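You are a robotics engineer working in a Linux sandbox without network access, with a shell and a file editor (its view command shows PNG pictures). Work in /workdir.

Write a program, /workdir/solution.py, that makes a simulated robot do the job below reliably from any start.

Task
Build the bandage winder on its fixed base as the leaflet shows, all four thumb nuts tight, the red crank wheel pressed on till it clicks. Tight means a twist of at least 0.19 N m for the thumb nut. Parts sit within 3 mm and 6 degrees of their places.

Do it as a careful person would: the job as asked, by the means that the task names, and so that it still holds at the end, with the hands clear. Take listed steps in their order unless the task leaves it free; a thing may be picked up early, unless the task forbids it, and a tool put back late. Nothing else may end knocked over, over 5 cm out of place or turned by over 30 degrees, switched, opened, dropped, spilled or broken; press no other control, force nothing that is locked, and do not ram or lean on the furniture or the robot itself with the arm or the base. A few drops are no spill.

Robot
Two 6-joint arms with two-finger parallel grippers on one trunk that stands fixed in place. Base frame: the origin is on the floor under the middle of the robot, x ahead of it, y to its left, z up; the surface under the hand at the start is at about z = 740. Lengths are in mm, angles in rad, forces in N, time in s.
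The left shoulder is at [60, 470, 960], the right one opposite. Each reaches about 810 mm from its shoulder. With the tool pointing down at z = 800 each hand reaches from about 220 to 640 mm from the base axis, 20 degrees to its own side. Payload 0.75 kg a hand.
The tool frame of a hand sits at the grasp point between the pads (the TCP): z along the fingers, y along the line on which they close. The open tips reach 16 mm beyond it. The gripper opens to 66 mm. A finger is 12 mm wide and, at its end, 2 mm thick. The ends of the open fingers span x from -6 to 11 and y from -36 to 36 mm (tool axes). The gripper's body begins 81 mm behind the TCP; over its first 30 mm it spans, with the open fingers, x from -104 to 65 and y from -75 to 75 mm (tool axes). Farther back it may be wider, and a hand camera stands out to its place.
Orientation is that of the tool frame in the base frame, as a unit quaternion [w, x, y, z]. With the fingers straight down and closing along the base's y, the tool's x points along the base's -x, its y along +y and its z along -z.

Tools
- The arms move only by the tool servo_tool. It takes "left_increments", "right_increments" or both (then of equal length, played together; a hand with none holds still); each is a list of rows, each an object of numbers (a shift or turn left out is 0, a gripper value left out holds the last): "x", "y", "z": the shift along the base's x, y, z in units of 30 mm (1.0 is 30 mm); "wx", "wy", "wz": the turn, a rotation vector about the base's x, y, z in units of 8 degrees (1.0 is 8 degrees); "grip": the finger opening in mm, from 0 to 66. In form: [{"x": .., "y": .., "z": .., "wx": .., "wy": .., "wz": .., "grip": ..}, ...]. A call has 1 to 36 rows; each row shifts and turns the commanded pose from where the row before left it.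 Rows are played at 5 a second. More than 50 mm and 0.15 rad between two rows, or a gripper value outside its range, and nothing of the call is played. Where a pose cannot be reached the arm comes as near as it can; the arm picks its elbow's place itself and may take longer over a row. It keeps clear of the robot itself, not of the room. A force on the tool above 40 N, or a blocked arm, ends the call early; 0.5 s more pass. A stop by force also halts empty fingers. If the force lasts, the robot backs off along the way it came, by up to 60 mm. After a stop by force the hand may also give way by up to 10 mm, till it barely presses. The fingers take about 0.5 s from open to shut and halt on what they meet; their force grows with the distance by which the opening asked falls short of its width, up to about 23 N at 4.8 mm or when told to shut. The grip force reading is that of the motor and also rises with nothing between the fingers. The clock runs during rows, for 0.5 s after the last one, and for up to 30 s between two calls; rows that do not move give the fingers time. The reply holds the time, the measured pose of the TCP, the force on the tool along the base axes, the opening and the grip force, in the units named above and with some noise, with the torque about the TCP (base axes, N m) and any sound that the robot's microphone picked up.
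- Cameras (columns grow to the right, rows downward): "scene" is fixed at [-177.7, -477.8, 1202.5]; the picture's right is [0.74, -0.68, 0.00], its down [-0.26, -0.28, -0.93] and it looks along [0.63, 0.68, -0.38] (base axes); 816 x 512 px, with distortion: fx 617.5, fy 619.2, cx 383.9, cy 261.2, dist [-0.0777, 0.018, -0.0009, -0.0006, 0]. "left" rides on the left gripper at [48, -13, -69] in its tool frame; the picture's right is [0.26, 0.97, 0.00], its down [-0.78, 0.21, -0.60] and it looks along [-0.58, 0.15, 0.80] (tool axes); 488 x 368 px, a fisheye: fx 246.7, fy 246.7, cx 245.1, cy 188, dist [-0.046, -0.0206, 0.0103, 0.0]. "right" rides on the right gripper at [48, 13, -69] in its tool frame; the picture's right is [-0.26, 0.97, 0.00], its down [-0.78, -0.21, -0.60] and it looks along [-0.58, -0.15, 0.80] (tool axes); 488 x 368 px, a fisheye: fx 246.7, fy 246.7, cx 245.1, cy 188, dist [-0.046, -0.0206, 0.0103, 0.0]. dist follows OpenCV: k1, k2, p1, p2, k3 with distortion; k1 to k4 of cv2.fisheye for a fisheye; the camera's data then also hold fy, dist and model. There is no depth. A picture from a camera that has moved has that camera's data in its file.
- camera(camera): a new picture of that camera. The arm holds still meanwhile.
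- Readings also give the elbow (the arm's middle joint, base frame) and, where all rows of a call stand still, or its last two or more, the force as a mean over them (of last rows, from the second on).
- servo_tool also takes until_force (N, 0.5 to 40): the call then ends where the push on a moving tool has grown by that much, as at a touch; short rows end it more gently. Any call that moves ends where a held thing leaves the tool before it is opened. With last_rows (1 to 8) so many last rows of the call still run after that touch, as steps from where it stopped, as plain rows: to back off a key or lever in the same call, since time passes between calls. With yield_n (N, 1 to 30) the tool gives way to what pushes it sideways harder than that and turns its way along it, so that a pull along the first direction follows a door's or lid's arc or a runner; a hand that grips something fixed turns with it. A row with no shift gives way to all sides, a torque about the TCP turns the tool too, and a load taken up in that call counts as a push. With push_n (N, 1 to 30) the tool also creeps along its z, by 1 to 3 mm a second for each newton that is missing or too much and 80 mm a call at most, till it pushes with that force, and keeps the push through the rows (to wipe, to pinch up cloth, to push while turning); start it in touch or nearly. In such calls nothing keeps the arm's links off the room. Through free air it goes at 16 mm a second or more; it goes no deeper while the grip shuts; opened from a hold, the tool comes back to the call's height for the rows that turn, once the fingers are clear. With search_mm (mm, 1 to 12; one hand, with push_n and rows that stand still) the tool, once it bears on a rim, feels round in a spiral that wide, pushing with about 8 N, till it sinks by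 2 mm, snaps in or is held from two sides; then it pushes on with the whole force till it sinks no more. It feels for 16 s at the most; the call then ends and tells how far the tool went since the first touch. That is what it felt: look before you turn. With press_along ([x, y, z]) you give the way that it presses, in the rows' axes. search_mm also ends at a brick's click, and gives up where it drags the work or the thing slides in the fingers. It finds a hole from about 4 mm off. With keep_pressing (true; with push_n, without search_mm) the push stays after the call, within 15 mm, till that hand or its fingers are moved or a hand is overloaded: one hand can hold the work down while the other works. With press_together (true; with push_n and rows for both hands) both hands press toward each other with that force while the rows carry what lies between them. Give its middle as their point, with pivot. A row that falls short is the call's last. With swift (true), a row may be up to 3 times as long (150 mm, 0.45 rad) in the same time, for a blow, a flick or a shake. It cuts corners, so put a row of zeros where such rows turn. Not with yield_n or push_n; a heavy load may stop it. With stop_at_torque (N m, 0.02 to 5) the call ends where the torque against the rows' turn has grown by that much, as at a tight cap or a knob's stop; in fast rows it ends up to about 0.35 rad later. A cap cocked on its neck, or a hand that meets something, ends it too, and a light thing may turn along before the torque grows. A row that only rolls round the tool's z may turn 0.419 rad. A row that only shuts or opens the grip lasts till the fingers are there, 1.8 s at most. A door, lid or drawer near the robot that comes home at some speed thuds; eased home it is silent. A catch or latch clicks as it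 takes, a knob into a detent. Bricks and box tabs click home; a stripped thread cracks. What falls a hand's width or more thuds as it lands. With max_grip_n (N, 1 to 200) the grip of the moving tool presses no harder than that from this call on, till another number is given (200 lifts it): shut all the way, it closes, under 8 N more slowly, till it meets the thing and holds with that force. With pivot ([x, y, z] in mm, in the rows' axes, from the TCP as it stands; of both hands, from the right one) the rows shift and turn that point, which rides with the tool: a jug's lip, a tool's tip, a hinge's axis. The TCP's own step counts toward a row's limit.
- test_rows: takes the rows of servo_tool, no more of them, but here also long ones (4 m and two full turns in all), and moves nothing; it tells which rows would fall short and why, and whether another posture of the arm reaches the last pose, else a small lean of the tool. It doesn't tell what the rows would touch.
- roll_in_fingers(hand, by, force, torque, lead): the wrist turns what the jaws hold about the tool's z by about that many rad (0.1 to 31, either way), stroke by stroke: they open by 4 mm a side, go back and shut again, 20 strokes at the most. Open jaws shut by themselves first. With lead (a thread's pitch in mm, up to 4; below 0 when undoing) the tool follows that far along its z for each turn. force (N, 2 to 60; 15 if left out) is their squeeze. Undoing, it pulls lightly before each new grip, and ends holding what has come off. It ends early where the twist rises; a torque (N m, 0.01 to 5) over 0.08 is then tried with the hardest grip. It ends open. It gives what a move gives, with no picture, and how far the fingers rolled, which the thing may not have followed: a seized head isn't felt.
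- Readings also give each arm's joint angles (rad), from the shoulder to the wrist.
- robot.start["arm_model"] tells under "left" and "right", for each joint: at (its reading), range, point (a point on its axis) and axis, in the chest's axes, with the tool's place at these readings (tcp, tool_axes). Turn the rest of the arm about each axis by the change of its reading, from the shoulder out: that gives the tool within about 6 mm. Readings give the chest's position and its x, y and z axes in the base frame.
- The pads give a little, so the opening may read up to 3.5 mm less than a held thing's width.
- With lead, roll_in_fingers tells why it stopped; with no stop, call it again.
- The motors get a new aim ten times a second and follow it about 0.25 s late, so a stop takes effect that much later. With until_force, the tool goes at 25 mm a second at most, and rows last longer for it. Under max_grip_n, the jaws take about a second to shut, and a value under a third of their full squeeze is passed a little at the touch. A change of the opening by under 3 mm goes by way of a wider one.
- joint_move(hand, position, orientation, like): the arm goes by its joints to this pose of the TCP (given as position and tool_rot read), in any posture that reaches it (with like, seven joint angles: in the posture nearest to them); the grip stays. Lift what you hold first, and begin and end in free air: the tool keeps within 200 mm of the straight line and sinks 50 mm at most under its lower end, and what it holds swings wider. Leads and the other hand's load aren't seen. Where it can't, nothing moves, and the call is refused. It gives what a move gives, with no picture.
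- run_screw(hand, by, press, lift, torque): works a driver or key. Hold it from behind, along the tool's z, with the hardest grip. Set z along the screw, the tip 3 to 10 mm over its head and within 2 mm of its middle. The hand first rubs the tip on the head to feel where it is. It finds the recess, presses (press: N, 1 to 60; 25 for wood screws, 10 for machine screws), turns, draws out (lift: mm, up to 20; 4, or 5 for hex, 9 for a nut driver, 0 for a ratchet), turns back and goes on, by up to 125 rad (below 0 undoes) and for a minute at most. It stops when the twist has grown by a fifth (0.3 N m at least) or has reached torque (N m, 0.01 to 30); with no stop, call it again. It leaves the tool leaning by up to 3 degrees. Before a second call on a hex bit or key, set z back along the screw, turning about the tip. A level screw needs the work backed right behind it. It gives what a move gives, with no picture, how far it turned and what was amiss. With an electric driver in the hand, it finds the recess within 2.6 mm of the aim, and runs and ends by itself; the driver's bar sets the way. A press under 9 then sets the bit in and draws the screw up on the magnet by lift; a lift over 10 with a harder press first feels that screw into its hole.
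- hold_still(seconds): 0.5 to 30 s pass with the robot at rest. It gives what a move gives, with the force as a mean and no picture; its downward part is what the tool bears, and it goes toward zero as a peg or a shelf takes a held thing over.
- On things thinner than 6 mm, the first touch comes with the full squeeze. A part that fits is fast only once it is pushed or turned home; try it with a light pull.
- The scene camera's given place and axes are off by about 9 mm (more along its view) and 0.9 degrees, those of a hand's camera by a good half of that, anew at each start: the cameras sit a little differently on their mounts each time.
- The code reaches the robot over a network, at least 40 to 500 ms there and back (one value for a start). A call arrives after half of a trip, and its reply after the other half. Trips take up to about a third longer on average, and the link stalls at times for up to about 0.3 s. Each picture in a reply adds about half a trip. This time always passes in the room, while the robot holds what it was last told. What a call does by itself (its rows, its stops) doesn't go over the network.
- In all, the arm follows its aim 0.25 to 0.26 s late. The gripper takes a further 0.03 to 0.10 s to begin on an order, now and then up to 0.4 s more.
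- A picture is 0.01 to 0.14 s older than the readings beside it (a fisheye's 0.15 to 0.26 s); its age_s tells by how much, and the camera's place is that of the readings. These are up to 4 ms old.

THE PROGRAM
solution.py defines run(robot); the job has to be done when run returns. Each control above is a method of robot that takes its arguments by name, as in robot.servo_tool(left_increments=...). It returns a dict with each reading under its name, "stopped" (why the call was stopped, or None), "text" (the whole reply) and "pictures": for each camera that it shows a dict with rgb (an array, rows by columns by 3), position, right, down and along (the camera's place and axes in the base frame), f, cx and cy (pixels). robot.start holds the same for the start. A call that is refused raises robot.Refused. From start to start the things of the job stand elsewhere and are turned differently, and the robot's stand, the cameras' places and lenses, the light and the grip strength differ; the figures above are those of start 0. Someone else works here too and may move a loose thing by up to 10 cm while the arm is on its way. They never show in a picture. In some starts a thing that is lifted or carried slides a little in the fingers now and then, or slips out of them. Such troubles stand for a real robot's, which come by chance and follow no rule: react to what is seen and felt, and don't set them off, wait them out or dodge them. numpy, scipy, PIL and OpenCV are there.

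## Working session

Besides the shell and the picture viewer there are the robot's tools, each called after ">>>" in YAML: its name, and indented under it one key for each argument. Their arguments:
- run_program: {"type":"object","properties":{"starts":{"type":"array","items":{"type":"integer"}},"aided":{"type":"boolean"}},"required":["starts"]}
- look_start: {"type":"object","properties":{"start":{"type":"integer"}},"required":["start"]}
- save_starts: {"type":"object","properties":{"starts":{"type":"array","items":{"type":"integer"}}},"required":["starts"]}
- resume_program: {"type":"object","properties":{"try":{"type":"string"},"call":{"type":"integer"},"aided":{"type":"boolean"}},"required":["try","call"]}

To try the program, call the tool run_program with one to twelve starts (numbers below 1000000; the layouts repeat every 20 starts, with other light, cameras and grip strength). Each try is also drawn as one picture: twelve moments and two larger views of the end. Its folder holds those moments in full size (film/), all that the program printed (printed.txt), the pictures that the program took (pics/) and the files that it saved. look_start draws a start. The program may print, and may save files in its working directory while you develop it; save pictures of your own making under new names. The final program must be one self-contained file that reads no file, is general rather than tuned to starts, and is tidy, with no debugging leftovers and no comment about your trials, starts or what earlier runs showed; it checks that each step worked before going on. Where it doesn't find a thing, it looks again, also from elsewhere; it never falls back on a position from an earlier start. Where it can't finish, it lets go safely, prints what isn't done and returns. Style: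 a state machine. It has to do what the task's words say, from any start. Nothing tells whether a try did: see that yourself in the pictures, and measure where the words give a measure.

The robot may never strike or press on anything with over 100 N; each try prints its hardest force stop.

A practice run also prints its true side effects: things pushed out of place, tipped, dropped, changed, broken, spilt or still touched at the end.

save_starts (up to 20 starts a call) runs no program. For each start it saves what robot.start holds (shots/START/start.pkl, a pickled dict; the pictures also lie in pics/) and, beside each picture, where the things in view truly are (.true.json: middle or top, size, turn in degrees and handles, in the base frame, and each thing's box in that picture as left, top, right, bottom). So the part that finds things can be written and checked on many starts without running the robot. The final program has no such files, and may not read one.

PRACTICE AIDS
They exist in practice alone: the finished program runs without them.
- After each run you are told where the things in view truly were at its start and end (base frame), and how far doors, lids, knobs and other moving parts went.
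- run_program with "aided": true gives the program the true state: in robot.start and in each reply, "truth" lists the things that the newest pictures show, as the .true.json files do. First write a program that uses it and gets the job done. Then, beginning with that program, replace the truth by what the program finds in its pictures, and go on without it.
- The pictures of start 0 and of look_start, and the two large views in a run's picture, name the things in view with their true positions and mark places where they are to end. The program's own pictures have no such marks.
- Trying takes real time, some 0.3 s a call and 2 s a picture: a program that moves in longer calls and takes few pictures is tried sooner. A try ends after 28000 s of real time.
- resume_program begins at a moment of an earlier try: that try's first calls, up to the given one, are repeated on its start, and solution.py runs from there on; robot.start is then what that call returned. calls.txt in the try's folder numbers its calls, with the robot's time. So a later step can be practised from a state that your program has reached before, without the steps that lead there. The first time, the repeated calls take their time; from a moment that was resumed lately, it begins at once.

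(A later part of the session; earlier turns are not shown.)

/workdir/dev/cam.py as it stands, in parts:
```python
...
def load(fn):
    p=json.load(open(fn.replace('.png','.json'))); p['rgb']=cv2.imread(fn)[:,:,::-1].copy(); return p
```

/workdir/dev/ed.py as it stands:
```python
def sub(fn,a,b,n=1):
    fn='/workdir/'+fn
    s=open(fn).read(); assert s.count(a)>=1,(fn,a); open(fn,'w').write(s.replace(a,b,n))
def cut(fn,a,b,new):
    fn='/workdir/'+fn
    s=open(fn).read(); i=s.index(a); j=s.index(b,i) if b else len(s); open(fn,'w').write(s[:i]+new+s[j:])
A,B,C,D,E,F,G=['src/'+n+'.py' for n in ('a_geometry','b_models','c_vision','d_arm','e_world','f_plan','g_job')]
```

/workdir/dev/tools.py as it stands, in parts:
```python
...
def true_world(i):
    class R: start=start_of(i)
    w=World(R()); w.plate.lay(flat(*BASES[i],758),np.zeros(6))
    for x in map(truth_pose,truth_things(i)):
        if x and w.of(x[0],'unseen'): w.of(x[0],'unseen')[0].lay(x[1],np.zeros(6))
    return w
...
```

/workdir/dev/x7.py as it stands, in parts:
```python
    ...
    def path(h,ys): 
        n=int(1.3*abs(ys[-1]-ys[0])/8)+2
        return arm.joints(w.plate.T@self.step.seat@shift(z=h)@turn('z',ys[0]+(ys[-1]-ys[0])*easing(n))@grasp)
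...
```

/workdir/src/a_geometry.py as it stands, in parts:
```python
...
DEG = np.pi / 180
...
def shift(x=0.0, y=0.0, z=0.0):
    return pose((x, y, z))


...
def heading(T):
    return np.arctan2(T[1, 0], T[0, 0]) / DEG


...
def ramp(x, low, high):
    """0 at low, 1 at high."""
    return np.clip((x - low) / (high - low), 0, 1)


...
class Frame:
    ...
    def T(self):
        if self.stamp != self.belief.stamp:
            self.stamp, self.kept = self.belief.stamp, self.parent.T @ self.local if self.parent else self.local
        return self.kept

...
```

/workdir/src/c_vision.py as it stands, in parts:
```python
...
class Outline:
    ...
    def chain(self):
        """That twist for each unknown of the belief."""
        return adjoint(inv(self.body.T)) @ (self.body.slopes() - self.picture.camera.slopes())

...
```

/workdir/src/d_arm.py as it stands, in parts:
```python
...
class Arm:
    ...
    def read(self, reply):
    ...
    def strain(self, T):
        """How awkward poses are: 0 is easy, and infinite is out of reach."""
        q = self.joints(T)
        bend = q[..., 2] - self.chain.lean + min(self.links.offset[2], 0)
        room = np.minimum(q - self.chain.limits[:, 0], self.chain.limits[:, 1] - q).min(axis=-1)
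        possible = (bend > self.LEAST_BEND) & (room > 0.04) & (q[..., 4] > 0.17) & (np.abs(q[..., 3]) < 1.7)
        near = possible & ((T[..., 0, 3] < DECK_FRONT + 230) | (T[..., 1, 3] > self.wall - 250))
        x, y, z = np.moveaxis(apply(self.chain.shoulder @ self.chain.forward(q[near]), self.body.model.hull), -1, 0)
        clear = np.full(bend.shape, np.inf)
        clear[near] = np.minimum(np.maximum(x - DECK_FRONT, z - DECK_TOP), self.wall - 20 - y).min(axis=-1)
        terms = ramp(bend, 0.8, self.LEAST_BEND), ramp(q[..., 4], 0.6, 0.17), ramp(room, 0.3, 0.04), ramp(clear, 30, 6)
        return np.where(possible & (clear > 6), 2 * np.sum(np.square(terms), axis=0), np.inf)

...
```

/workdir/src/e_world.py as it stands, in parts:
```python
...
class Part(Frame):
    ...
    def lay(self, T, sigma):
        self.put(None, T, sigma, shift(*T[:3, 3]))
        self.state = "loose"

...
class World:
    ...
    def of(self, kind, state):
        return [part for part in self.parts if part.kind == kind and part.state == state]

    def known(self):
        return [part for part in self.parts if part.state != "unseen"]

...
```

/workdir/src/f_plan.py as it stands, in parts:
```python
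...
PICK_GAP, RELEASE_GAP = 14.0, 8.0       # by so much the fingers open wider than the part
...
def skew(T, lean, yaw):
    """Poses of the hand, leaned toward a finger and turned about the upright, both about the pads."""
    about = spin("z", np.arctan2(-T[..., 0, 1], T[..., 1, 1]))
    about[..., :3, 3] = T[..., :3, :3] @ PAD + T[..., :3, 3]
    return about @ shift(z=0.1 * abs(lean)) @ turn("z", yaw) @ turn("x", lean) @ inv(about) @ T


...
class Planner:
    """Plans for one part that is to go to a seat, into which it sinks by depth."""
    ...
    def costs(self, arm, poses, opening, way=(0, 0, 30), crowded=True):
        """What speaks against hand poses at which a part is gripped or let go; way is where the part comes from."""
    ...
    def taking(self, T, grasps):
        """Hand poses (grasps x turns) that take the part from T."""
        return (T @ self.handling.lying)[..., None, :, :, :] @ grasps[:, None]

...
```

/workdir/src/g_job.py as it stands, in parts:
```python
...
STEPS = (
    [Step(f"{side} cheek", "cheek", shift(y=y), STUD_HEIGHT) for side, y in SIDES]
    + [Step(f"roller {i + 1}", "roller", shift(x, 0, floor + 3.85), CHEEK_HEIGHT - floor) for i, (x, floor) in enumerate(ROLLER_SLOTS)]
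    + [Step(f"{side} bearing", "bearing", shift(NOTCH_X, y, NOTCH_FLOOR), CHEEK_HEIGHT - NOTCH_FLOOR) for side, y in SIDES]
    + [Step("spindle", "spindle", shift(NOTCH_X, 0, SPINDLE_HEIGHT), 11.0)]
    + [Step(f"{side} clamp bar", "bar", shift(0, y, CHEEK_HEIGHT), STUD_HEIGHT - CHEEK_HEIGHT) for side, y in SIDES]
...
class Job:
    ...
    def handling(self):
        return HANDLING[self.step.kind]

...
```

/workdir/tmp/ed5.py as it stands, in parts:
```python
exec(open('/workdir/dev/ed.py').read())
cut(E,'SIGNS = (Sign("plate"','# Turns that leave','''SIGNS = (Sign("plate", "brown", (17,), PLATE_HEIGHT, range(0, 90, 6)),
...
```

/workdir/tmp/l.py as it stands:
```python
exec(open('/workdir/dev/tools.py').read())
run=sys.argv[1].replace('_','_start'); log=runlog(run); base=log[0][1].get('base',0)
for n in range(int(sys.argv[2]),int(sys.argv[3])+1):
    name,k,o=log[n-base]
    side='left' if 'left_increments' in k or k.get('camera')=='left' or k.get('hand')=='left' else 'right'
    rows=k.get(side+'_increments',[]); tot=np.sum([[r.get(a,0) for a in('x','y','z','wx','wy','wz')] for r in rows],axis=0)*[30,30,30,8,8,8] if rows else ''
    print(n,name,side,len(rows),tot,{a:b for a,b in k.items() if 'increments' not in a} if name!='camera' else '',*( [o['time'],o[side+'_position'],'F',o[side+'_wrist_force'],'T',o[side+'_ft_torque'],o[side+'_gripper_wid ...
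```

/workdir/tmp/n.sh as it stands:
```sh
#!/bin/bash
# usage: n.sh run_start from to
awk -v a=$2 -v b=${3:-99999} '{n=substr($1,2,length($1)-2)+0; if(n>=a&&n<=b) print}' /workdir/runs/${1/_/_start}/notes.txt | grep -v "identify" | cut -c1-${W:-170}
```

```bash
cd /workdir && export OMP_NUM_THREADS=1; python tmp/l.py 019_31 1005 1045 | cut -c1-200; W=150 tmp/n.sh 019_31 985 1012
```

```text
1005 servo_tool left 3 [ -0.75  -0.95  -0.18  -0.18  -0.37 -12.04] {} 2475.7 [421.8, 187.6, 849.3] F [-1.3, 2.6, 1.8] T [0.03, 0.09, 0.4] 22.5  
1006 servo_tool left 3 [  0.05  -0.08  -0.02   0.08  -0.59 -12.23] {} 2477.0 [421.4, 187.1, 849.3] F [-2.3, 2.6, 1.2] T [-0.06, 0.02, 0.52] 23.0  
1007 servo_tool left 3 [ -0.4   -0.48  -0.    -0.05  -0.48 -12.13] {} 2478.3 [420.9, 186.5, 849.3] F [-2.5, 2.7, 1.9] T [-0.09, -0.05, 0.36] 23.8  
1008 servo_tool left 28 [ -3.02   4.27  13.38  -3.51   8.78 182.19] {} 2485.3 [416.2, 191.2, 849.8] F [5.8, -4.5, -2.1] T [0.07, 0.14, -0.01] 38.9  
1009 servo_tool left 2 [0. 0. 0. 0. 0. 0.] {} 2486.6 [416.6, 191.7, 849.9] F [5.7, -4.6, -0.9] T [0.18, 0.02, -0.06] 23.8  
1010 servo_tool left 3 [  1.12   1.88 -13.74   1.04   0.94 -12.19] {} 2488.0 [417.5, 191.6, 849.6] F [-3.7, 2.6, 1.4] T [0.1, 0.13, 0.13] 23.7  
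1011 servo_tool left 3 [  0.58   0.32  -0.21  -0.01  -0.52 -12.14] {} 2489.3 [418.1, 192.1, 849.7] F [-6.5, 4.9, 1.6] T [-0.16, -0.18, 0.04] 22.3  
1012 servo_tool left 3 [  0.45  -0.11   0.01   0.08  -0.63 -12.16] {} 2490.7 [419.1, 191.0, 849.5] F [-8.1, 5.2, 2.5] T [-0.14, -0.25, 0.43] 23.0  
1013 servo_tool left 3 [  1.12   0.66  -0.01   0.21  -0.69 -12.19] {} 2492.0 [419.5, 191.4, 849.5] F [-5.6, 3.6, 1.8] T [-0.12, -0.1, 0.3] 23.9  
1014 servo_tool left 12 [-3.03 -2.58 13.54 -2.01  1.5  48.57] {} 2496.1 [416.8, 191.2, 850.0] F [4.4, -3.5, -1.6] T [0.03, 0.03, -0.04] 38.5  
1015 servo_tool left 2 [0. 0. 0. 0. 0. 0.] {} 2497.5 [416.9, 191.4, 850.1] F [6.0, -3.3, 0.7] T [0.1, -0.08, 0.0] 23.9  
1016 servo_tool left 3 [  1.98   1.26 -13.56   0.8    0.6  -12.19] {} 2498.8 [418.1, 190.4, 849.9] F [-7.0, 5.4, 1.9] T [-0.03, -0.14, 0.16] 23.6  
1017 servo_tool left 3 [ -0.33   1.05  -0.25   0.32  -0.34 -12.16] {} 2500.2 [418.2, 190.9, 849.9] F [-5.1, 3.9, 1.7] T [-0.18, -0.08, -0.02] 22.7  
1018 servo_tool left 3 [  0.37  -0.22   0.02  -0.16  -0.45 -12.14] {} 2501.5 [419.1, 190.0, 849.8] F [-4.6, 1.4, 0.5] T [-0.14, -0.23, 0.46] 22.8  
1019 servo_tool left 3 [  1.     0.51  -0.01   0.07  -0.59 -12.22] {} 2502.8 [418.9, 187.8, 850.1] F [-3.2, -1.7, -0.4] T [-0.12, -0.11, 0.44] 23.4  
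1020 servo_tool left 3 [  0.65  -0.1    0.02  -0.11  -0.44 -12.12] {} 2504.2 [417.2, 185.4, 850.0] F [-6.3, -2.4, 0.3] T [-0.16, -0.24, 0.2] 22.5  
1021 servo_tool left 3 [  0.6   -0.22   0.02  -0.05  -0.48 -12.12] {} 2505.5 [415.9, 183.9, 849.8] F [-7.8, -2.2, 1.6] T [-0.16, -0.16, 0.31] 21.9  
1022 servo_tool left 3 [  0.53  -0.33   0.02  -0.05  -0.48 -12.12] {} 2506.9 [415.1, 184.1, 849.9] F [-8.9, -0.8, 5.6] T [-0.04, -0.03, 0.31] 21.7  
1023 servo_tool left 3 [  0.44  -0.43   0.02  -0.05  -0.48 -12.12] {} 2508.2 [413.9, 185.5, 849.7] F [-12.6, 2.5, 2.5] T [-0.19, -0.08, 0.29] 20.8  
1024 servo_tool left 3 [  0.32  -0.51   0.01  -0.03  -0.5  -12.12] {} 2509.5 [411.5, 185.6, 849.6] F [-19.2, 6.6, 4.9] T [-0.28, -0.13, 0.4] 19.4  
1025 servo_tool left 3 [ -1.22  -2.39   0.01  -0.03  -0.5  -12.41] {} 2510.8 [409.1, 186.9, 849.5] F [-21.2, 10.0, 17.2] T [0.01, -0.05, 0.37] 16.7  
1026 servo_tool left 3 [  0.02  -0.64   0.01  -0.03  -0.5  -12.13] {} 2512.2 [407.0, 188.9, 849.5] F [-25.3, 14.3, 20.2] T [0.01, -0.06, 0.46] 13.5  
1027 servo_tool left 3 [  0.84  -1.32   0.24  -0.22  -0.8  -12.12] {} 2513.4 [403.0, 192.3, 849.7] F [-8.3, 6.6, 10.9] T [0.0, -0.13, 0.02] 0.2 stopped in row 3 (left hand): the force on the tool pass
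1028 servo_tool left 2 [0. 0. 0. 0. 0. 0.] {} 2514.8 [406.1, 189.3, 849.7] F [1.2, -0.8, 0.8] T [0.02, 0.1, 0.02] 33.1  
1029 servo_tool left 8 [ 9.14 -6.12 62.63 -2.72 -3.22  0.29] {} 2517.1 [413.6, 184.8, 898.1] F [-0.8, 0.9, -4.2] T [-0.07, -0.19, -0.03] 33.1  
1030 camera left 0  
1031 servo_tool left 32 [  3.71   7.24 -30.3   -0.37   8.98 137.8 ] {} 2526.2 [421.7, 189.4, 889.2] F [-2.4, 1.0, 1.5] T [-0.13, -0.17, 0.04] 38.9  
1032 camera left 0  
1033 servo_tool left 9 [ -1.9    0.11 -30.38  -0.54  -0.09  -0.2 ] {} 2531.8 [419.7, 190.6, 857.7] F [2.0, -1.7, 3.0] T [0.13, 0.09, 0.0] 38.9  
1034 servo_tool left 6 [-1.04  0.07 -7.83 -0.38 -0.07 -0.02] {} 2533.8 [419.1, 190.1, 852.3] F [0.9, -1.5, 2.9] T [0.14, 0.15, 0.01] 38.9  
1035 servo_tool left 4 [ 3.04 -2.03 17.72 -1.32 -1.74  0.01] {} 2535.3 [418.3, 190.6, 852.5] F [2.3, -0.6, -3.3] T [-0.12, -0.17, 0.02] 38.9  
1036 servo_tool left 3 [-0.42  0.29 -1.51 -0.24 -0.07 -0.07] {} 2536.6 [417.3, 189.8, 851.7] F [6.9, -5.9, -1.3] T [0.17, 0.15, -0.01] 38.9  
1037 servo_tool left 3 [-0.05  0.63 -1.31 -0.06 -0.03 -0.07] {} 2537.9 [418.1, 190.5, 851.4] F [5.6, -6.3, -1.9] T [0.13, 0.12, 0.0] 38.9  
1038 servo_tool left 2 [0. 0. 0. 0. 0. 0.] {} 2539.3 [417.9, 190.5, 851.4] F [7.0, -6.0, 0.2] T [0.13, 0.21, -0.04] 23.3  
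1039 servo_tool left 3 [  2.97  -0.66   4.83   0.1   -1.17 -12.25] {} 2540.6 [418.0, 190.9, 851.6] F [-1.4, -1.7, -7.5] T [-0.1, -0.15, 0.23] 24.2  
1040 servo_tool left 7 [-4.07 -0.08 -5.65  0.22  0.95 12.22] {} 2542.9 [417.9, 189.2, 849.5] F [4.8, -2.6, -2.4] T [-0.07, 0.03, 0.0] 38.9  
1041 servo_tool left 2 [0. 0. 0. 0. 0. 0.] {} 2544.3 [418.3, 189.7, 849.6] F [6.8, -4.1, -1.1] T [0.14, 0.16, -0.01] 23.6  
1042 servo_tool left 3 [  3.69   0.64   3.58  -0.09  -0.97 -12.07] {} 2545.6 [418.4, 190.0, 849.8] F [-0.1, -0.7, -3.5] T [-0.03, -0.06, 0.2] 24.0  
1043 servo_tool left 3 [ -2.4    2.57 -17.75   1.51   1.09 -12.14] {} 2546.9 [418.6, 191.1, 849.7] F [-9.4, 6.0, 3.7] T [-0.16, -0.08, 0.09] 22.9  
1044 servo_tool left 3 [  0.54  -0.33   0.78  -0.18  -0.55 -12.14] {} 2548.3 [419.0, 190.8, 849.6] F [-7.3, 5.0, 0.7] T [0.02, 0.02, 0.52] 22.3  
1045 servo_tool left 3 [  0.85   0.58  -0.78   0.3   -0.63 -12.21] {} 2549.6 [419.0, 188.3, 849.9] F [-0.4, -1.7, 3.8] T [-0.02, 0.17, 0.45] 23.5  
[985]     step 303.57 24.2 [ 0.12  0.04 -0.02]
[986]     step 315.71 24.2 [-0.04 -0.25 -0.01]
[987]     step 327.86 24.2 [ 0.15 -0.1   0.01]
[988]     step 340.0 24.2 [-0.28 -0.13  0.07]
[988]   stroke 340 False 2.08 1.2 24.2 [-4.8  3.4  0.6] [-0.28 -0.13  0.07]
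[991]   nut 0.85 [-0.34 -0.1   1.18] 1.13
[993]     step 12.14 22.6 [-0.22  0.18  0.08]
[994]     step 24.29 22.6 [ 0.11 -0.26  0.04]
[995]     step 36.43 22.6 [ 0.22 -0.12  0.03]
[996]     step 48.57 22.5 [-0.01 -0.26  0.01]
[997]     step 60.71 22.5 [0.06 0.21 0.  ]
[998]     step 72.86 22.5 [-0.1   0.11  0.07]
[999]     step 85.0 22.5 [-0.1  -0.31  0.03]
[1000]     step 97.14 22.5 [0.18 0.16 0.05]
[1001]     step 109.29 22.5 [-0.01 -0.01  0.07]
[1002]     step 121.43 22.5 [0.24 0.25 0.02]
[1003]     step 133.57 22.5 [0.24 0.05 0.15]
[1004]     step 145.71 22.5 [-0.05  0.19  0.3 ]
[1005]     step 157.86 22.5 [0.03 0.09 0.4 ]
[1006]     step 170.0 23.0 [-0.06  0.02  0.52]
[1007]     step 182.14 23.8 [-0.09 -0.05  0.36]
[1007]   stroke 182.14 True 1.18 0.47 23.8 [-2.5  2.7  1.9] [-0.09 -0.05  0.36]
[1010]     step 12.14 23.7 [0.1  0.13 0.13]
[1011]     step 24.29 22.3 [-0.16 -0.18  0.04]
[1012]     step 36.43 23.0 [-0.14 -0.25  0.43]
```

```bash
cd /workdir && export OMP_NUM_THREADS=1; W=200 tmp/n.sh 019_33 1095 1112; python tmp/l.py 019_33 1098 1109 | cut -c1-200;  W=200 tmp/n.sh 019_34 238 270; python tmp/l.py 019_34 243 268 | cut -c1-200
```

```text
[1095]     step 22.5 23.4 [-0.09  0.25  0.53]
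[1095]   stroke 22.5 True 0.58 -0.77 23.4 [ 9.6 11.2 -1.8] [-0.09  0.25  0.53]
[1095] STATE release near right nut 2348 426
[1097] STATE check near right nut 2351 426
[1098]   mounted 0.88 0.99 [-0.16  0.31  1.26]
[1098] STATE choose near left nut 2351 428
[1098] route near left nut 18.42 left False True [629.05  88.23 763.  ] [ 0.28 -0.62 -0.73]
[1099] STATE pick near left nut 2364 433
[1101]   seen loose [ 0.07 -0.    0.    0.    0.   -2.55]
[1103]   near 0.94 [-0.24  1.23  0.55 -0.1  -0.12  0.1 ]
[1105]   at [-1.39 -1.1  -4.46  0.2   0.16  0.07]
[1106]   width 0.0 26.0
[1106] TROUBLE the fingers missed the nut
[1106] STATE recover near left nut 2380 435
[1109] STATE choose near left nut 2383 436
[1109] route near left nut inf left True False [638.01  53.68 761.  ] [ 0.  0. -1.]
[1109] TROUBLE no grasp reaches a nut
[1109] STATE recover near left nut 2383 437
[1112] STATE choose near left nut 2388 437
[1112] STATE search near left nut 2388 438
1098 camera right 0  
1099 servo_tool right 28 [-166.96 -477.83   89.55  -42.84  -10.16   89.44] {} 2364.3 [253.3, -438.1, 999.0] F [5.7, 1.9, 0.3] T [0.09, -0.17, -0.01] 32.1  
1100 servo_tool left 31 [ 364.47 -328.58 -171.4   -36.    -22.64  -22.42] {} 2371.4 [613.0, 103.2, 825.1] F [3.0, -1.5, 2.3] T [0.04, 0.12, -0.12] 38.9  
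1101 camera left 0  
1102 servo_tool left 7 [  9.62 -17.41 -37.38  -0.41  -0.77  -0.16] {} 2374.5 [619.8, 86.8, 782.6] F [-9.3, 6.2, 2.7] T [0.02, 0.13, -0.08] 38.9  
1103 camera left 0  
1104 servo_tool left 6 [  2.34  -5.25 -15.35  -0.06  -0.09   0.07] {} 2377.1 [621.6, 82.7, 766.0] F [-9.5, 5.8, 3.3] T [0.05, 0.06, -0.09] 38.9  
1105 servo_tool left 5 [ 1.28 -2.3  -6.1  -0.01  0.11  0.21] {} 2378.7 [624.5, 81.0, 765.3] F [-10.9, 7.1, 6.2] T [0.08, 0.15, -0.03] 39.1  
1106 servo_tool left 2 [0. 0. 0. 0. 0. 0.] {} 2379.9 [625.2, 79.5, 764.9] F [-3.4, 2.7, 1.6] T [-0.07, 0.02, 0.03] 0.0  
1107 servo_tool left 2 [0. 0. 0. 0. 0. 0.] {} 2381.2 [625.0, 79.1, 763.8] F [4.8, 0.4, 5.4] T [0.18, 0.2, -0.1] 32.4  
1108 servo_tool left 8 [-0.99 13.83 65.66 -1.28 -1.78  0.23] {} 2383.3 [619.6, 92.5, 802.7] F [10.1, -5.0, -4.1] T [-0.05, -0.1, 0.08] 33.1  
1109 camera left 0  
[238]   home [ 1.11 -1.23 -0.67  1.45 -1.23 -0.27] [-2.7  0.3  6.7]
[239] load [0.68 0.69 0.66 0.66 0.64 0.63 0.61 0.55 0.6  0.54 0.65] [-0.14  0.3  -1.51 -0.04  0.36  0.22]
[239]   look 0.68 0.95 13.0 [ 0.38 -1.19  1.12  1.19 -1.19  0.72]
[239] STATE release spindle 754 272
[241] STATE check spindle 766 272
[242]   mounted 0.83 0.85 [ 0.54 -0.73 -0.44  0.71 -0.73 -1.24]
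[242] STATE choose left clamp bar 766 274
[242] route left clamp bar 4.94 right False True [ 638.28 -250.65  761.03] [ 0.17  0.34 -0.93]
[243] STATE pick left clamp bar 779 279
[245]   seen unseen [-0.15 -0.02  0.    0.    0.   -0.02]
[245] TROUBLE the bar is not where it was
[245] STATE recover left clamp bar 785 280
[248] STATE choose left clamp bar 790 281
[248] route left clamp bar 10.41 right False True [623.33 -69.53 758.52] [ 0.57  0.26 -0.78]
[248] STATE pick left clamp bar 790 282
[250]   seen loose [-0.15  0.21  0.    0.    0.   -0.06]
[252]   near 0.98 [-1.31 -0.59 -1.64 -0.13 -0.12 -0.08]
[254]   at [-0.47 -1.42 -6.78 -0.13  0.58  0.05]
[255]   width 0.0 26.0
[255] TROUBLE the fingers missed the bar
[255] STATE recover left clamp bar 809 285
[258] STATE choose left clamp bar 813 286
[258] route left clamp bar 14.17 right False True [623.48 -38.71 755.46] [ 0.72  0.25 -0.65]
[258] STATE pick left clamp bar 813 288
[260]   seen loose [-0.3   0.23  0.    0.    0.   -0.03]
[262]   near 0.99 [-0.62 -1.56 -0.55  0.05  0.11 -0.45]
[264]   at [-1.9  -1.72 -7.51 -0.35  0.64 -0.02]
[265]   width 3.1 33.8
[265] TROUBLE the fingers missed the bar
[265] STATE recover left clamp bar 831 290
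[268] STATE choose left clamp bar 836 291
[268] route left clamp bar inf left True False [711.33 -21.38 759.5 ] [ 0.  0. -1.]
[268] TROUBLE no grasp reaches a bar
[268] STATE recover left clamp bar 836 292
243 servo_tool left 25 [-284.92  320.99  101.56   11.1    18.15  -88.21] {} 778.7 [244.7, 434.4, 998.4] F [4.8, -1.1, 0.4] T [0.05, -0.03, 0.01] 22.8  
244 servo_tool right 28 [ 384.64  172.21 -167.91    9.83  -27.05   87.51] {} 785.1 [634.8, -255.9, 831.6] F [1.2, 0.0, 1.7] T [-0.07, 0.19, 0.02] 34.0  
245 camera right 0  
246 servo_tool right 2 [0. 0. 0. 0. 0. 0.] {} 787.6 [634.2, -256.2, 829.7] F [3.2, 0.4, 2.5] T [0.01, 0.19, 0.09] 40.4  
247 servo_tool right 8 [ 2.25 -8.56 68.84  0.62 -2.61 -0.3 ] {} 790.0 [632.3, -263.7, 868.6] F [3.3, 0.6, -3.4] T [0.07, -0.17, -0.05] 40.4  
248 camera right 0  
249 servo_tool right 26 [-37.48 193.76 -72.15 -31.24 -39.67  52.76] {} 798.9 [600.8, -72.5, 825.5] F [-0.3, 0.3, 2.1] T [-0.15, 0.19, -0.06] 40.4  
250 camera right 0  
251 servo_tool right 7 [ 18.23   8.29 -37.75   0.5   -0.73  -0.26] {} 802.8 [615.2, -63.1, 784.5] F [-9.2, -7.7, 2.4] T [0.07, -0.09, 0.02] 40.4  
252 camera right 0  
253 servo_tool right 6 [  4.06   3.19 -16.52  -0.06  -0.08   0.1 ] {} 805.8 [617.9, -61.5, 767.0] F [-9.2, -7.1, 3.3] T [-0.05, 0.1, -0.04] 40.4  
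254 servo_tool right 5 [ 3.06  0.36 -6.65 -0.   -0.11 -0.07] {} 807.5 [621.5, -58.8, 767.0] F [-11.9, -9.5, 8.9] T [-0.26, 0.23, -0.12] 40.0  
255 servo_tool right 2 [0. 0. 0. 0. 0. 0.] {} 808.9 [622.5, -58.4, 764.2] F [-3.9, -1.5, 2.7] T [-0.03, -0.02, 0.02] 0.0  
256 servo_tool right 2 [0. 0. 0. 0. 0. 0.] {} 810.7 [622.2, -58.3, 763.1] F [-1.7, -1.4, 0.7] T [0.14, -0.18, 0.06] 23.9  
257 servo_tool right 8 [-10.99  -1.03  66.04   1.5   -1.96   0.55] {} 813.1 [609.3, -64.9, 799.4] F [9.5, 8.1, -4.9] T [-0.07, 0.11, -0.01] 24.2  
258 camera right 0  
259 servo_tool right 19 [-20.28  24.28  -6.31 -12.06 -13.28   9.12] {} 821.3 [591.1, -40.5, 819.8] F [-5.9, -5.9, 3.3] T [-0.12, 0.04, -0.18] 49.7  
260 camera right 0  
261 servo_tool right 7 [ 20.7    5.14 -41.32   0.07  -0.03  -0.22] {} 825.0 [610.9, -31.1, 778.8] F [-7.3, -7.6, 2.9] T [0.04, -0.04, 0.05] 49.7  
262 camera right 0  
263 servo_tool right 6 [  6.48   0.97 -15.77  -0.18   0.07  -0.37] {} 828.0 [617.4, -29.2, 764.1] F [-8.8, -8.6, 6.4] T [0.03, -0.06, 0.06] 49.7  
264 servo_tool right 5 [ 2.63  0.75 -6.73  0.03  0.08 -0.  ] {} 829.8 [621.6, -27.5, 764.0] F [-7.3, -6.4, 7.6] T [-0.15, -0.04, -0.04] 50.0  
265 servo_tool right 2 [0. 0. 0. 0. 0. 0.] {} 831.3 [623.3, -28.1, 763.8] F [-2.7, -2.3, 5.9] T [-0.03, -0.07, -0.01] 3.1  
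266 servo_tool right 2 [0. 0. 0. 0. 0. 0.] {} 833.1 [623.8, -28.2, 764.2] F [3.4, 3.2, -0.6] T [-0.09, 0.08, -0.12] 23.9  
267 servo_tool right 9 [-11.79   0.12  71.11   1.95  -2.37   0.56] {} 835.7 [608.5, -35.2, 799.5] F [7.7, 8.5, -4.8] T [-0.09, 0.04, -0.18] 23.9  
268 camera right 0  
```

```bash
cd /workdir && export OMP_NUM_THREADS=1; cat tmp/w2.py; grep -h "route.*True \[" runs/01[6-9]_*/notes.txt | awk '$0 ~ /False True/' | cut -c1-140 | head -40; grep -l "False True" runs/01[6-9]_*/notes.txt; cat tmp/mv.py | head -30
```

```text
exec(open('/workdir/dev/tools.py').read())
def tl(T): return int(round(np.arccos(-T[2,2])/DEG))
for i in map(int,sys.argv[1:]):
    w=true_world(i); out=[]; t0=time.time()
    for st in STEPS:
        kind=st.kind; seat=w.plate.T@st.seat
        if not w.of(kind,'loose'): out.append('no '+kind); continue
        txt=''
        for k in range(3):
            r,pl=best_route([Planner(w,p,seat,st.depth) for p in w.of(kind,'loose')])
            txt+=f'{r.arm.side[0]}{tl(r.goal)}:{r.cost:.1f}'+(f'SKEW({np.arcsin(r.goal[2,1])/DEG:.0f},{r.opening:.0f})' if r.skewed else '')
            if r.direct or not np.isfinite(r.cost): break
            c2,P=pl.stopover(r.arm,r.grasp); txt+=f'>({c2:.1f})>'
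            pl.part.lay(P,np.zeros(6))
        pl.part.lay(seat,np.zeros(6)); pl.part.state='mounted'; out.append(kind[:2]+' '+txt)
    print(i,round(time.time()-t0),' | '.join(out),flush=True)
[110] route left clamp bar 4.9 right False True [ 638.89 -250.62  761.03] [ 0.17  0.34 -0.93]
[150] route right clamp bar 10.64 right False True [623.96 -69.48 758.52] [ 0.57  0.26 -0.78]
[163] route right clamp bar 13.37 right False True [635.57 -55.6  755.46] [ 0.73  0.21 -0.65]
[94] route left bearing 4.81 left False True [681.94 309.69 760.94] [ 0.38 -0.32 -0.87]
[100] route left bearing 7.85 left False True [649.33 132.75 764.26] [ 0.57 -0.12 -0.82]
[250] route right bearing 5.17 left False True [681.39 311.03 760.94] [ 0.38 -0.32 -0.87]
[291] route right clamp bar 6.49 right False True [513.43 -10.66 760.97] [ 0.37  0.3  -0.88]
[284] route right clamp bar 9.15 left False True [674.57 194.4  758.12] [ 0.43 -0.35 -0.83]
[210] route right bearing 26.06 left False True [682.68 158.64 763.29] [ 0.41 -0.65 -0.65]
[1098] route near left nut 18.42 left False True [629.05  88.23 763.  ] [ 0.28 -0.62 -0.73]
[242] route left clamp bar 4.94 right False True [ 638.28 -250.65  761.03] [ 0.17  0.34 -0.93]
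[248] route left clamp bar 10.41 right False True [623.33 -69.53 758.52] [ 0.57  0.26 -0.78]
[258] route left clamp bar 14.17 right False True [623.48 -38.71 755.46] [ 0.72  0.25 -0.65]
[307] route left clamp bar 5.02 right False True [ 637.51 -249.61  761.03] [ 0.17  0.34 -0.93]
[159] route left bearing 4.66 left False True [682.46 306.95 760.94] [ 0.38 -0.32 -0.87]
[197] route right bearing 8.22 left False True [650.2  130.   764.26] [ 0.56 -0.12 -0.82]
[243] route right clamp bar 9.99 right False True [553.4  -37.19 757.15] [ 0.09  0.63 -0.77]
[865] route near left nut 8.48 left False True [580.85  44.56 762.79] [ 0.24 -0.58 -0.78]
runs/016_start14/notes.txt
runs/016_start15/notes.txt
runs/018_start7/notes.txt
runs/019_start28/notes.txt
runs/019_start32/notes.txt
runs/019_start33/notes.txt
runs/019_start34/notes.txt
runs/019_start35/notes.txt
runs/019_start36/notes.txt
runs/019_start38/notes.txt
exec(open('/workdir/dev/tools.py').read())
for d in sorted(glob.glob('/workdir/runs/01[5-8]_start*')):
    run=os.path.basename(d)
    if not os.path.exists(d+'/log.pkl'): continue
    i=int(run.split('start')[1]); T0=[(t['name'],np.array(t['centre'])) for t in truth_things(i)]; f=open(d+'/log.pkl','rb'); n=-1; seen=[]; out=[]; last={}
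    while True:
        try: name,k,o=pickle.load(f)
        except Exception: break
        n+=1
        if n==0 and k.get('base'): break
        if o.get('stopped') and 'left the tool' in o['stopped']:
            s='left' if 'left_increments' in k else 'right'; out.append(f"SLIP call {n} t {o['time']} z {o[s+'_position'][2]}")
        for t in o.get('truth',[]):
            c=np.array(t['centre'])
            if t['name'] not in KIND or c[2]-t['size'][2]/2>756 or abs(c[0]-BASES[i][0])<100 and abs(c[1]-BASES[i][1])<125: continue
            if all(norm((c-b)[:2])>25 for a,b in T0+seen if a==t['name']):
                seen.append((t['name'],c)); hands=min(norm(np.array(o[s+'_position'])-c) for s in('left','right')) if 'left_position' in o else -1
                out.append(f"{t['name'].split()[-1]}@{n} {c.round()} h{t['size'][2]}")
    if n>0: print(run,n,out)
```

```bash
cd /workdir && for f in runs/01[6-9]_*/notes.txt; do awk -v f=$f '/route/ {on=($0 ~ /False True/); if(on) printf "\n%s %s", substr(f,6,11), $0} on && /  at |  width|TROUBLE|  seen|  down/ {printf " | %s", $0}' $f; done | sed 's/  */ /g' | cut -c1-330; OMP_NUM_THREADS=1 python tmp/w2.py 13 14 15 16 18
```

```text
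016_start14 [110] route left clamp bar 4.9 right False True [ 638.89 -250.62 761.03] [ 0.17 0.34 -0.93] | [114] seen loose [-0.18 0.16 0. 0. 0. 0.02] | [118] at [ 0.09 0.84 -0.92 -0.05 -0.13 0.07] | [119] width 14.7 32.9 | [124] down [-0.29 -0.74 -0.52 -0.36 0.03 0.36]
016_start14 [150] route right clamp bar 10.64 right False True [623.96 -69.48 758.52] [ 0.57 0.26 -0.78] | [155] seen loose [-0.23 0.15 0. 0. 0. 0.07] | [159] at [-2.74 -1.7 -5.73 -0.2 0.61 -0.43] | [160] width 0.0 22.1 | [160] TROUBLE the fingers missed the bar
016_start14 [163] route right clamp bar 13.37 right False True [635.57 -55.6 755.46] [ 0.73 0.21 -0.65] | [165] seen loose [-0.21 0.13 0. 0. 0. -0.04] | [169] at [-1.1 -2.17 -6. -0.06 0.48 0.06] | [170] width 0.0 18.6 | [170] TROUBLE the fingers missed the bar
016_start15 [94] route left bearing 4.81 left False True [681.94 309.69 760.94] [ 0.38 -0.32 -0.87] | [97] seen unseen [ -0.21 0.15 0. 0. 0. 119.69] | [97] TROUBLE the bearing is not where it was
016_start15 [100] route left bearing 7.85 left False True [649.33 132.75 764.26] [ 0.57 -0.12 -0.82] | [102] seen loose [ 0.32 0.26 0. 0. 0. -0.36] | [106] at [-0.58 -0.13 -2.79 0.11 0.34 -0.18] | [107] width 24.0 28.1 | [112] down [-1.26 -0.34 -0.7 -0.28 0.46 0.09]
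016_start15 [250] route right bearing 5.17 left False True [681.39 311.03 760.94] [ 0.38 -0.32 -0.87] | [252] seen loose [-0.01 0.15 0. 0. 0. -0.21] | [256] at [ 0.59 0.51 -0.89 -0.02 -0.24 0.27] | [257] width 22.4 27.6 | [263] down [-0.67 0.82 -0.33 0.29 0.17 -0.15]
018_start7/ [291] route right clamp bar 6.49 right False True [513.43 -10.66 760.97] [ 0.37 0.3 -0.88] | [294] seen loose [0.24 0.11 0. 0. 0. 0.03] | [298] at [-0.09 -1.36 -2.32 -0.35 0.22 -0.05] | [299] width 15.3 31.0 | [304] down [-0.93 -0.76 -1.12 -0.27 0.09 -0.13]
019_start28 [284] route right clamp bar 9.15 left False True [674.57 194.4 758.12] [ 0.43 -0.35 -0.83] | [287] seen loose [-0.12 0.39 0. 0. 0. -0.04] | [291] at [-1.43 0.13 -3.34 0.05 0.45 0.19] | [292] width 15.9 23.8 | [298] down [-2.03 1.46 -0.43 -0.06 0.24 0.33]
019_start32 [210] route right bearing 26.06 left False True [682.68 158.64 763.29] [ 0.41 -0.65 -0.65] | [212] seen loose [-0.14 -0.21 0. 0. 0. 0.3 ] | [216] at [ 0.65 -0.25 -0.79 -0.03 0.07 0.13] | [217] width 22.4 33.0 | [222] down [-0.34 0.36 -1.02 0.47 0.27 0.01]
019_start33 [1098] route near left nut 18.42 left False True [629.05 88.23 763. ] [ 0.28 -0.62 -0.73] | [1101] seen loose [ 0.07 -0. 0. 0. 0. -2.55] | [1105] at [-1.39 -1.1 -4.46 0.2 0.16 0.07] | [1106] width 0.0 26.0 | [1106] TROUBLE the fingers missed the nut
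019_start34 [242] route left clamp bar 4.94 right False True [ 638.28 -250.65 761.03] [ 0.17 0.34 -0.93] | [245] seen unseen [-0.15 -0.02 0. 0. 0. -0.02] | [245] TROUBLE the bar is not where it was
019_start34 [248] route left clamp bar 10.41 right False True [623.33 -69.53 758.52] [ 0.57 0.26 -0.78] | [250] seen loose [-0.15 0.21 0. 0. 0. -0.06] | [254] at [-0.47 -1.42 -6.78 -0.13 0.58 0.05] | [255] width 0.0 26.0 | [255] TROUBLE the fingers missed the bar
019_start34 [258] route left clamp bar 14.17 right False True [623.48 -38.71 755.46] [ 0.72 0.25 -0.65] | [260] seen loose [-0.3 0.23 0. 0. 0. -0.03] | [264] at [-1.9 -1.72 -7.51 -0.35 0.64 -0.02] | [265] width 3.1 33.8 | [265] TROUBLE the fingers missed the bar
019_start34 [307] route left clamp bar 5.02 right False True [ 637.51 -249.61 761.03] [ 0.17 0.34 -0.93] | [309] seen loose [ 0.03 0.22 0. 0. 0. -0. ] | [313] at [-0.69 -0.34 -1.76 0.01 -0.09 -0.01] | [314] width 14.9 32.9 | [320] down [-0.79 -1.39 -0.12 -0.07 0.24 -0.03]
019_start35 [159] route left bearing 4.66 left False True [682.46 306.95 760.94] [ 0.38 -0.32 -0.87] | [161] seen loose [ 0.06 -0.09 0. 0. 0. -0.32] | [165] at [ 0.11 0.86 -0.66 -0.04 0.05 -0.17] | [166] width 22.5 33.4 | [172] down [-0.53 -0.62 -0.34 -0.35 -0.09 -0.33]
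019_start35 [197] route right bearing 8.22 left False True [650.2 130. 764.26] [ 0.56 -0.12 -0.82] | [200] seen loose [ 0.04 -0.02 0. 0. 0. 0.51] | [204] at [ 0.13 -0.04 0.82 -0.23 -0.01 0.3 ] | [205] width 22.4 33.3 | [210] down [-0.43 -1.35 -0.61 -0.47 0.23 -0.35]
019_start36 [243] route right clamp bar 9.99 right False True [553.4 -37.19 757.15] [ 0.09 0.63 -0.77] | [247] seen loose [-0.19 -0.15 0. 0. 0. 0.05] | [251] at [-1.79 0.12 -4.08 -0.15 0.17 0.11] | [252] width 15.2 30.3 | [258] down [ 1.1 0.52 -0.88 0.36 -0.03 0.14]
019_start38 [865] route near left nut 8.48 left False True [580.85 44.56 762.79] [ 0.24 -0.58 -0.78] | [869] seen loose [ 0.1 -0.18 0. 0. 0. 2.92] | [873] at [-0.58 -0. -3.36 0.12 -0.05 -0.31] | [874] width 24.5 27.9 | [880] down [-0.55 0.38 -2.38 0.14 -0.1 -0.06]
13 44 ch r0:2.8>(1.9)>l10:0.7 | ch r20:3.4>(0.9)>l20:0.8 | ro l0:0.5 | ro l0:0.8 | ro l0:0.9 | be l0:0.5 | be l27:1.0 | sp l16:0.9 | ba r0:3.4>(1.1)>l0:1.0 | ba r10:3.6>(1.2)>l20:1.0 | nu l34:3.0 | nu l10:1.7 | nu r28:2.8 | nu l39:9.6SKEW(-20,39)>(1.2)>l0:1.0 | wh l0:4.0>(1.7)>r28:1.5
14 48 ch r0:2.8>(0.7)>l10:0.6 | ch r10:3.3>(0.8)>l20:0.7 | ro l0:0.5 | ro l0:0.8 | ro l0:0.8 | be l0:0.5 | be l28:1.2 | sp l10:0.7 | ba r22:4.9SKEW(10,34)>(1.9)>l20:1.4 | ba r39:10.6SKEW(-28,40)>(1.4)>l20:1.1 | nu l34:3.0 | nu l10:1.6 | nu r28:2.8 | nu r0:3.5>(1.2)>l0:1.0 | wh l0:4.0>(1.6)>r28:1.5
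15 58 ch l20:1.2 | ch r27:3.7>(0.8)>l20:0.7 | ro l0:0.5 | ro l0:0.8 | ro l0:0.8 | be l30:4.6SKEW(-10,41)>(0.6)>l0:0.5 | be l35:8.6SKEW(-10,48)>(1.2)>l27:1.0 | sp l10:0.7 | ba r0:3.5>(1.0)>l0:0.9 | ba r10:3.7>(1.2)>l20:1.0 | nu l34:3.1 | nu l35:3.5 | nu r28:2.8 | nu r0:3.5>(1.2)>l0:1.0 | wh l10:4.1>(1.7)>r28:1.5
16 31 ch l34:1.2 | ch r46:3.5 | ro l0:0.5 | ro l0:0.8 | ro l0:0.8 | be l0:0.5 | be l27:1.7 | sp l10:0.6 | ba r0:3.4>(2.5)>l20:1.1 | ba l29:7.5SKEW(10,40)>(1.2)>l20:1.1 | nu r35:3.1 | nu l0:1.1 | nu r0:1.3 | nu l10:1.1 | wh l10:3.3>(1.0)>r20:0.7
18 46 ch r0:2.8>(1.1)>l20:0.8 | ch r28:4.1>(0.8)>r20:0.7 | ro l0:0.5 | ro l0:0.8 | ro l0:0.8 | be l0:0.5 | be l0:3.7>(1.4)>l28:1.2 | sp l10:0.6 | ba l35:2.6 | ba r20:1.1 | nu r35:3.1 | nu r10:3.7>(1.3)>l0:1.1 | nu r27:2.4 | nu l45:6.8 | wh l10:3.3>(1.0)>r20:0.7
```

```bash
cd /workdir && cat > tmp/sl.py <<'EOF'
exec(open('/workdir/dev/tools.py').read())
for d in sorted(glob.glob('/workdir/runs/01[5-9]_start*')):
    run=os.path.basename(d)
    if not os.path.exists(d+'/log.pkl'): continue
    f=open(d+'/log.pkl','rb'); n=-1; notes=open(d+'/notes.txt').read().split('\n'); base=0
    while True:
        try: name,k,o=pickle.load(f)
        except Exception: break
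        n+=1
        if n==0: base=k.get('base',0)
        if o.get('stopped') and 'left the tool' in o['stopped']:
            s='left' if 'left_increments' in k else 'right'
            st=[l for l in notes if 'STATE' in l and int(l[1:l.index(']')])<n+base][-1]
            print(run,n+base,'t',o['time'],o[s+'_position'],o['stopped'][:22],len(k[s+'_increments']),o.get('heard'),st)
    print(run,'calls',n,'picks',sum('  width' in l for l in notes))
EOF
OMP_NUM_THREADS=1 python tmp/sl.py | awk '/calls/ {c++; p+=$NF; next} {print} END {print c,"runs",p,"picks"}'
```

```text
016_start18 75 t 217.4 [427.6, 150.5, 932.8] stopped in row 5 (left 31 None [74] STATE stop_over left cheek 215 62
016_start18 104 t 286.5 [348.0, -50.7, 935.9] stopped in row 9 (left 19 None [103] STATE carry left cheek 284 72
016_start8 113 t 329.2 [576.9, -164.4, 808.2] stopped in row 1 (righ 17 None [112] STATE carry right cheek 328 70
017_start6 32 t 100.7 [424.6, -49.3, 928.5] stopped in row 10 (rig 36 None [31] STATE stop_over right cheek 97 37
018_start11 305 t 805.9 [352.4, -34.8, 895.0] stopped in row 8 (left 17 None [304] STATE carry right clamp bar 804 214
018_start8 31 t 96.1 [498.2, -83.9, 826.1] stopped in row 1 (righ 36 None [30] STATE stop_over left cheek 94 34
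018_start9 198 t 553.5 [358.4, 0.3, 793.9] stopped in row 8 (righ 8 None [190] STATE pick right bearing 532 140
019_start28 32 t 118.2 [497.7, -89.6, 825.0] stopped in row 8 (righ 8 None [24] STATE pick left cheek 94 54
019_start30 110 t 320.3 [462.2, 336.5, 801.3] stopped in row 8 (left 8 None [102] STATE pick roller 2 296 102
019_start30 143 t 398.7 [540.8, 336.2, 894.2] stopped in row 8 (left 36 None [142] STATE carry roller 3 396 131
019_start31 120 t 387.8 [541.5, 352.1, 802.7] stopped in row 1 (left 20 None [119] STATE carry roller 1 387 128
46 runs 490 picks
```

```bash
cd /workdir && cat > tmp/e1.py <<'EOF'
exec(open('/workdir/dev/ed.py').read())
sub(D,'''        room = np.minimum(q - self.chain.limits[:, 0], self.chain.limits[:, 1] - q).min(axis=-1)
        possible = (bend > self.LEAST_BEND) & (room > 0.04) &''','''        low, high = self.chain.limits.T - (np.minimum(self.links.offset, 0), np.maximum(self.links.offset, 0))
        room = np.minimum(q - low, high - q).min(axis=-1)
        possible = (bend > self.LEAST_BEND) & (room > 0.1) &''')
sub(D,"ramp(room, 0.3, 0.04)","ramp(room, 0.35, 0.1)")
sub(F,"return about @ shift(z=0.1 * abs(lean)) @ turn","return about @ turn")
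EOF
python tmp/e1.py; cat > tmp/w3.py <<'EOF'
exec(open('/workdir/dev/tools.py').read())
def tl(T): return int(round(np.arccos(-T[2,2])/DEG))
def table(w,p,st):
    pl=Planner(w,p,w.plate.T@st.seat,st.depth); out=[]
    for lean in (0,10,15,20,28):
        row=[]
        for yaw in ((0,15,30,45,60) if len(pl.handling.lying)==1 else (0,)):
            best=np.inf
            for a in ({1,-1} if lean else {1}):
              for b in ({1,-1} if yaw else {1}):
                poses=skew(pl.taking(p.T,pl.grasps),a*lean,b*yaw); op=min((pl.handling.width + 14 * abs(np.sin(yaw * DEG))) / np.cos(yaw * DEG) + PICK_GAP,66)
                best=min(best,*[(pl.costs(arm,poses,op).min(axis=1)+pl.oddness).min() for arm in w.arms])
            row.append(f'{best:.1f}')
            if best<3 and lean==yaw==0: return None
        out.append(f'L{lean}: '+' '.join(row))
    return ' | '.join(out)
for i in map(int,sys.argv[1:]):
    w=true_world(i); first={}
    todo=[p for p in w.known() if p.kind in('cheek','bearing','bar','nut','wheel')]
    for p in todo: first[p]=table(w,p,[s for s in STEPS if s.kind==p.kind][0])
    for st in STEPS:
        ps=sorted(w.of(st.kind,'loose'),key=lambda p:p.T[0,3])
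        if not ps: continue
        p=ps[0]
        if p in first:
            t=table(w,p,st)
            if t or first[p]: print(i,p.kind,p.T[:2,3],round(heading(p.T)),'\n   start',first[p],'\n   later',t,flush=True)
        p.lay(w.plate.T@st.seat,np.zeros(6)); p.state='mounted'
EOF
export OMP_NUM_THREADS=1; (python tmp/w3.py 0 1 2 3 4 5 6 7 8 9 > tmp/w3a.txt &  python tmp/w3.py 10 11 12 13 14 15 16 17 18 19 > tmp/w3b.txt; wait); cat tmp/w3a.txt tmp/w3b.txt | sed 's/inf/-/g'
```

```text
2 bearing [667. 287.] -85 
   start L0: - 3.9 2.3 1.7 1.3 | L10: 3.1 3.7 2.2 1.9 1.3 | L15: 2.6 2.8 3.8 2.3 1.6 | L20: 4.2 4.6 - 3.0 2.0 | L28: - - - 4.9 3.2 
   later L0: - 3.9 2.3 1.7 1.3 | L10: 3.1 3.7 2.2 1.9 1.3 | L15: 2.6 2.8 3.8 2.3 1.6 | L20: 4.2 4.6 - 3.0 2.0 | L28: - - - 4.9 3.2
2 nut [631. -32.] -146 
   start L0: - | L10: - | L15: - | L20: - | L28: - 
   later L0: - | L10: - | L15: - | L20: - | L28: -
6 bar [646. -51.] -113 
   start L0: 3.7 2.7 2.7 2.7 3.1 | L10: 2.9 2.7 2.8 3.0 2.9 | L15: 2.8 2.8 3.1 3.4 3.1 | L20: 3.0 3.1 3.4 3.9 3.4 | L28: 3.3 3.3 3.4 3.6 3.8 
   later L0: 3.6 2.7 2.7 2.7 3.0 | L10: 2.9 2.7 2.8 2.9 2.8 | L15: 2.8 2.8 3.1 3.1 2.8 | L20: 3.0 3.1 3.4 3.5 3.1 | L28: 3.3 3.3 3.4 3.6 3.7
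7 bar [589.  -2.] -175 
   start L0: - 3.8 4.6 - 5.4 | L10: 5.7 6.9 4.8 6.1 3.2 | L15: - - 5.3 4.3 3.0 | L20: - 6.3 - 5.0 4.0 | L28: - - - - - 
   later L0: - - 3.0 2.8 2.7 | L10: 4.2 2.9 2.9 2.9 2.6 | L15: 3.2 3.0 3.1 3.2 2.8 | L20: 3.1 3.3 3.3 3.5 3.5 | L28: 3.4 3.5 3.8 4.7 3.5
7 nut [642. 146.] -93 
   start None 
   later L0: 3.8 | L10: 3.2 | L15: 4.7 | L20: 3.0 | L28: 3.4
8 bar [687. 126.] 93 
   start L0: - - - 4.6 - | L10: - - 4.2 5.1 - | L15: - - 4.0 - - | L20: - 4.4 4.1 - - | L28: 4.6 4.4 5.2 - - 
   later L0: - - - 4.6 - | L10: - - 4.2 8.0 - | L15: - - 4.1 - - | L20: - 4.4 4.5 - - | L28: 4.6 4.4 8.9 - -
12 bearing [687. 153.] 84 
   start L0: - - - - - | L10: - - - - - | L15: - - - - - | L20: - - - - - | L28: - - - - 7.3 
   later L0: - - - - - | L10: - - - - - | L15: - - - - - | L20: - - - - - | L28: - - - - -
13 nut [628.  80.] 144 
   start L0: 4.1 | L10: 4.1 | L15: 4.6 | L20: 4.2 | L28: 4.6 
   later L0: - | L10: - | L15: - | L20: - | L28: -
14 bar [ 644. -262.] 104 
   start L0: - - 2.1 1.0 0.7 | L10: 3.2 1.6 0.9 0.7 0.7 | L15: 1.3 1.0 0.9 0.8 0.8 | L20: 1.0 0.9 0.9 1.0 1.1 | L28: 1.4 1.3 1.4 1.5 1.8 
   later L0: - - 2.1 1.0 0.7 | L10: 3.2 1.6 0.9 0.7 0.7 | L15: 1.3 1.0 0.9 0.8 0.8 | L20: 1.0 0.9 0.9 1.0 1.1 | L28: 1.4 1.3 1.4 1.5 1.8
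14 bar [659. -92.] 134 
   start L0: - - - - - | L10: - - - - - | L15: - - - - 8.9 | L20: - - - - 8.0 | L28: - - - - - 
   later L0: - - - - - | L10: - - - - 4.2 | L15: - - - - 4.6 | L20: - - - 4.9 4.5 | L28: - - 5.8 4.9 5.4
15 bearing [645. 120.] 32 
   start L0: - - - 2.9 2.6 | L10: - - 3.9 2.6 2.7 | L15: - - 3.2 3.0 3.0 | L20: - - 3.2 3.3 3.6 | L28: - 4.2 3.8 4.1 7.5 
   later L0: - - - 3.2 2.8 | L10: - - 4.5 3.0 2.9 | L15: - - 3.9 3.3 3.2 | L20: - - 4.0 3.3 3.6 | L28: - - 3.8 4.1 -
15 bearing [689. 289.] -74 
   start L0: - 2.9 1.7 1.3 1.4 | L10: 3.3 1.7 1.3 1.4 1.6 | L15: 2.2 1.5 1.5 1.6 1.8 | L20: 1.7 1.6 1.7 1.9 1.9 | L28: 1.9 1.8 1.9 1.9 1.9 
   later L0: - 2.9 1.7 1.3 1.4 | L10: 3.3 1.7 1.3 1.4 1.6 | L15: 2.2 1.5 1.5 1.6 1.8 | L20: 1.7 1.6 1.7 1.9 1.9 | L28: 1.9 1.8 1.9 1.9 1.9
16 bar [577.  36.] -108 
   start L0: - - 4.7 2.6 2.5 | L10: - - 3.2 2.5 3.0 | L15: - 4.2 2.6 3.0 3.3 | L20: 7.2 3.2 2.6 4.2 3.3 | L28: 3.5 3.3 4.1 4.1 3.1 
   later L0: - - - 3.7 4.2 | L10: - - 3.2 4.2 3.6 | L15: - 4.7 3.0 - 3.4 | L20: - 5.7 4.9 4.8 3.0 | L28: 7.8 5.4 4.8 4.4 3.5
17 nut [634. 172.] 47 
   start None 
   later L0: - | L10: 5.0 | L15: 4.3 | L20: 3.2 | L28: 2.8
18 nut [577.  41.] -57 
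   start None 
   later L0: 6.6 | L10: 3.5 | L15: 5.3 | L20: 3.7 | L28: 4.1
19 bearing [611. 192.] -140 
   start L0: - 1.9 1.1 0.7 0.7 | L10: 1.4 1.0 0.7 0.7 0.8 | L15: 1.1 1.0 0.8 0.8 1.0 | L20: 1.1 1.0 1.0 1.1 1.3 | L28: 1.4 1.5 1.5 1.8 2.1 
   later L0: - 2.8 1.4 0.8 0.8 | L10: 1.4 1.1 0.8 0.7 0.9 | L15: 1.1 1.0 0.9 0.8 1.0 | L20: 1.1 1.0 1.0 1.1 1.3 | L28: 1.4 1.5 1.5 1.8 2.1
```

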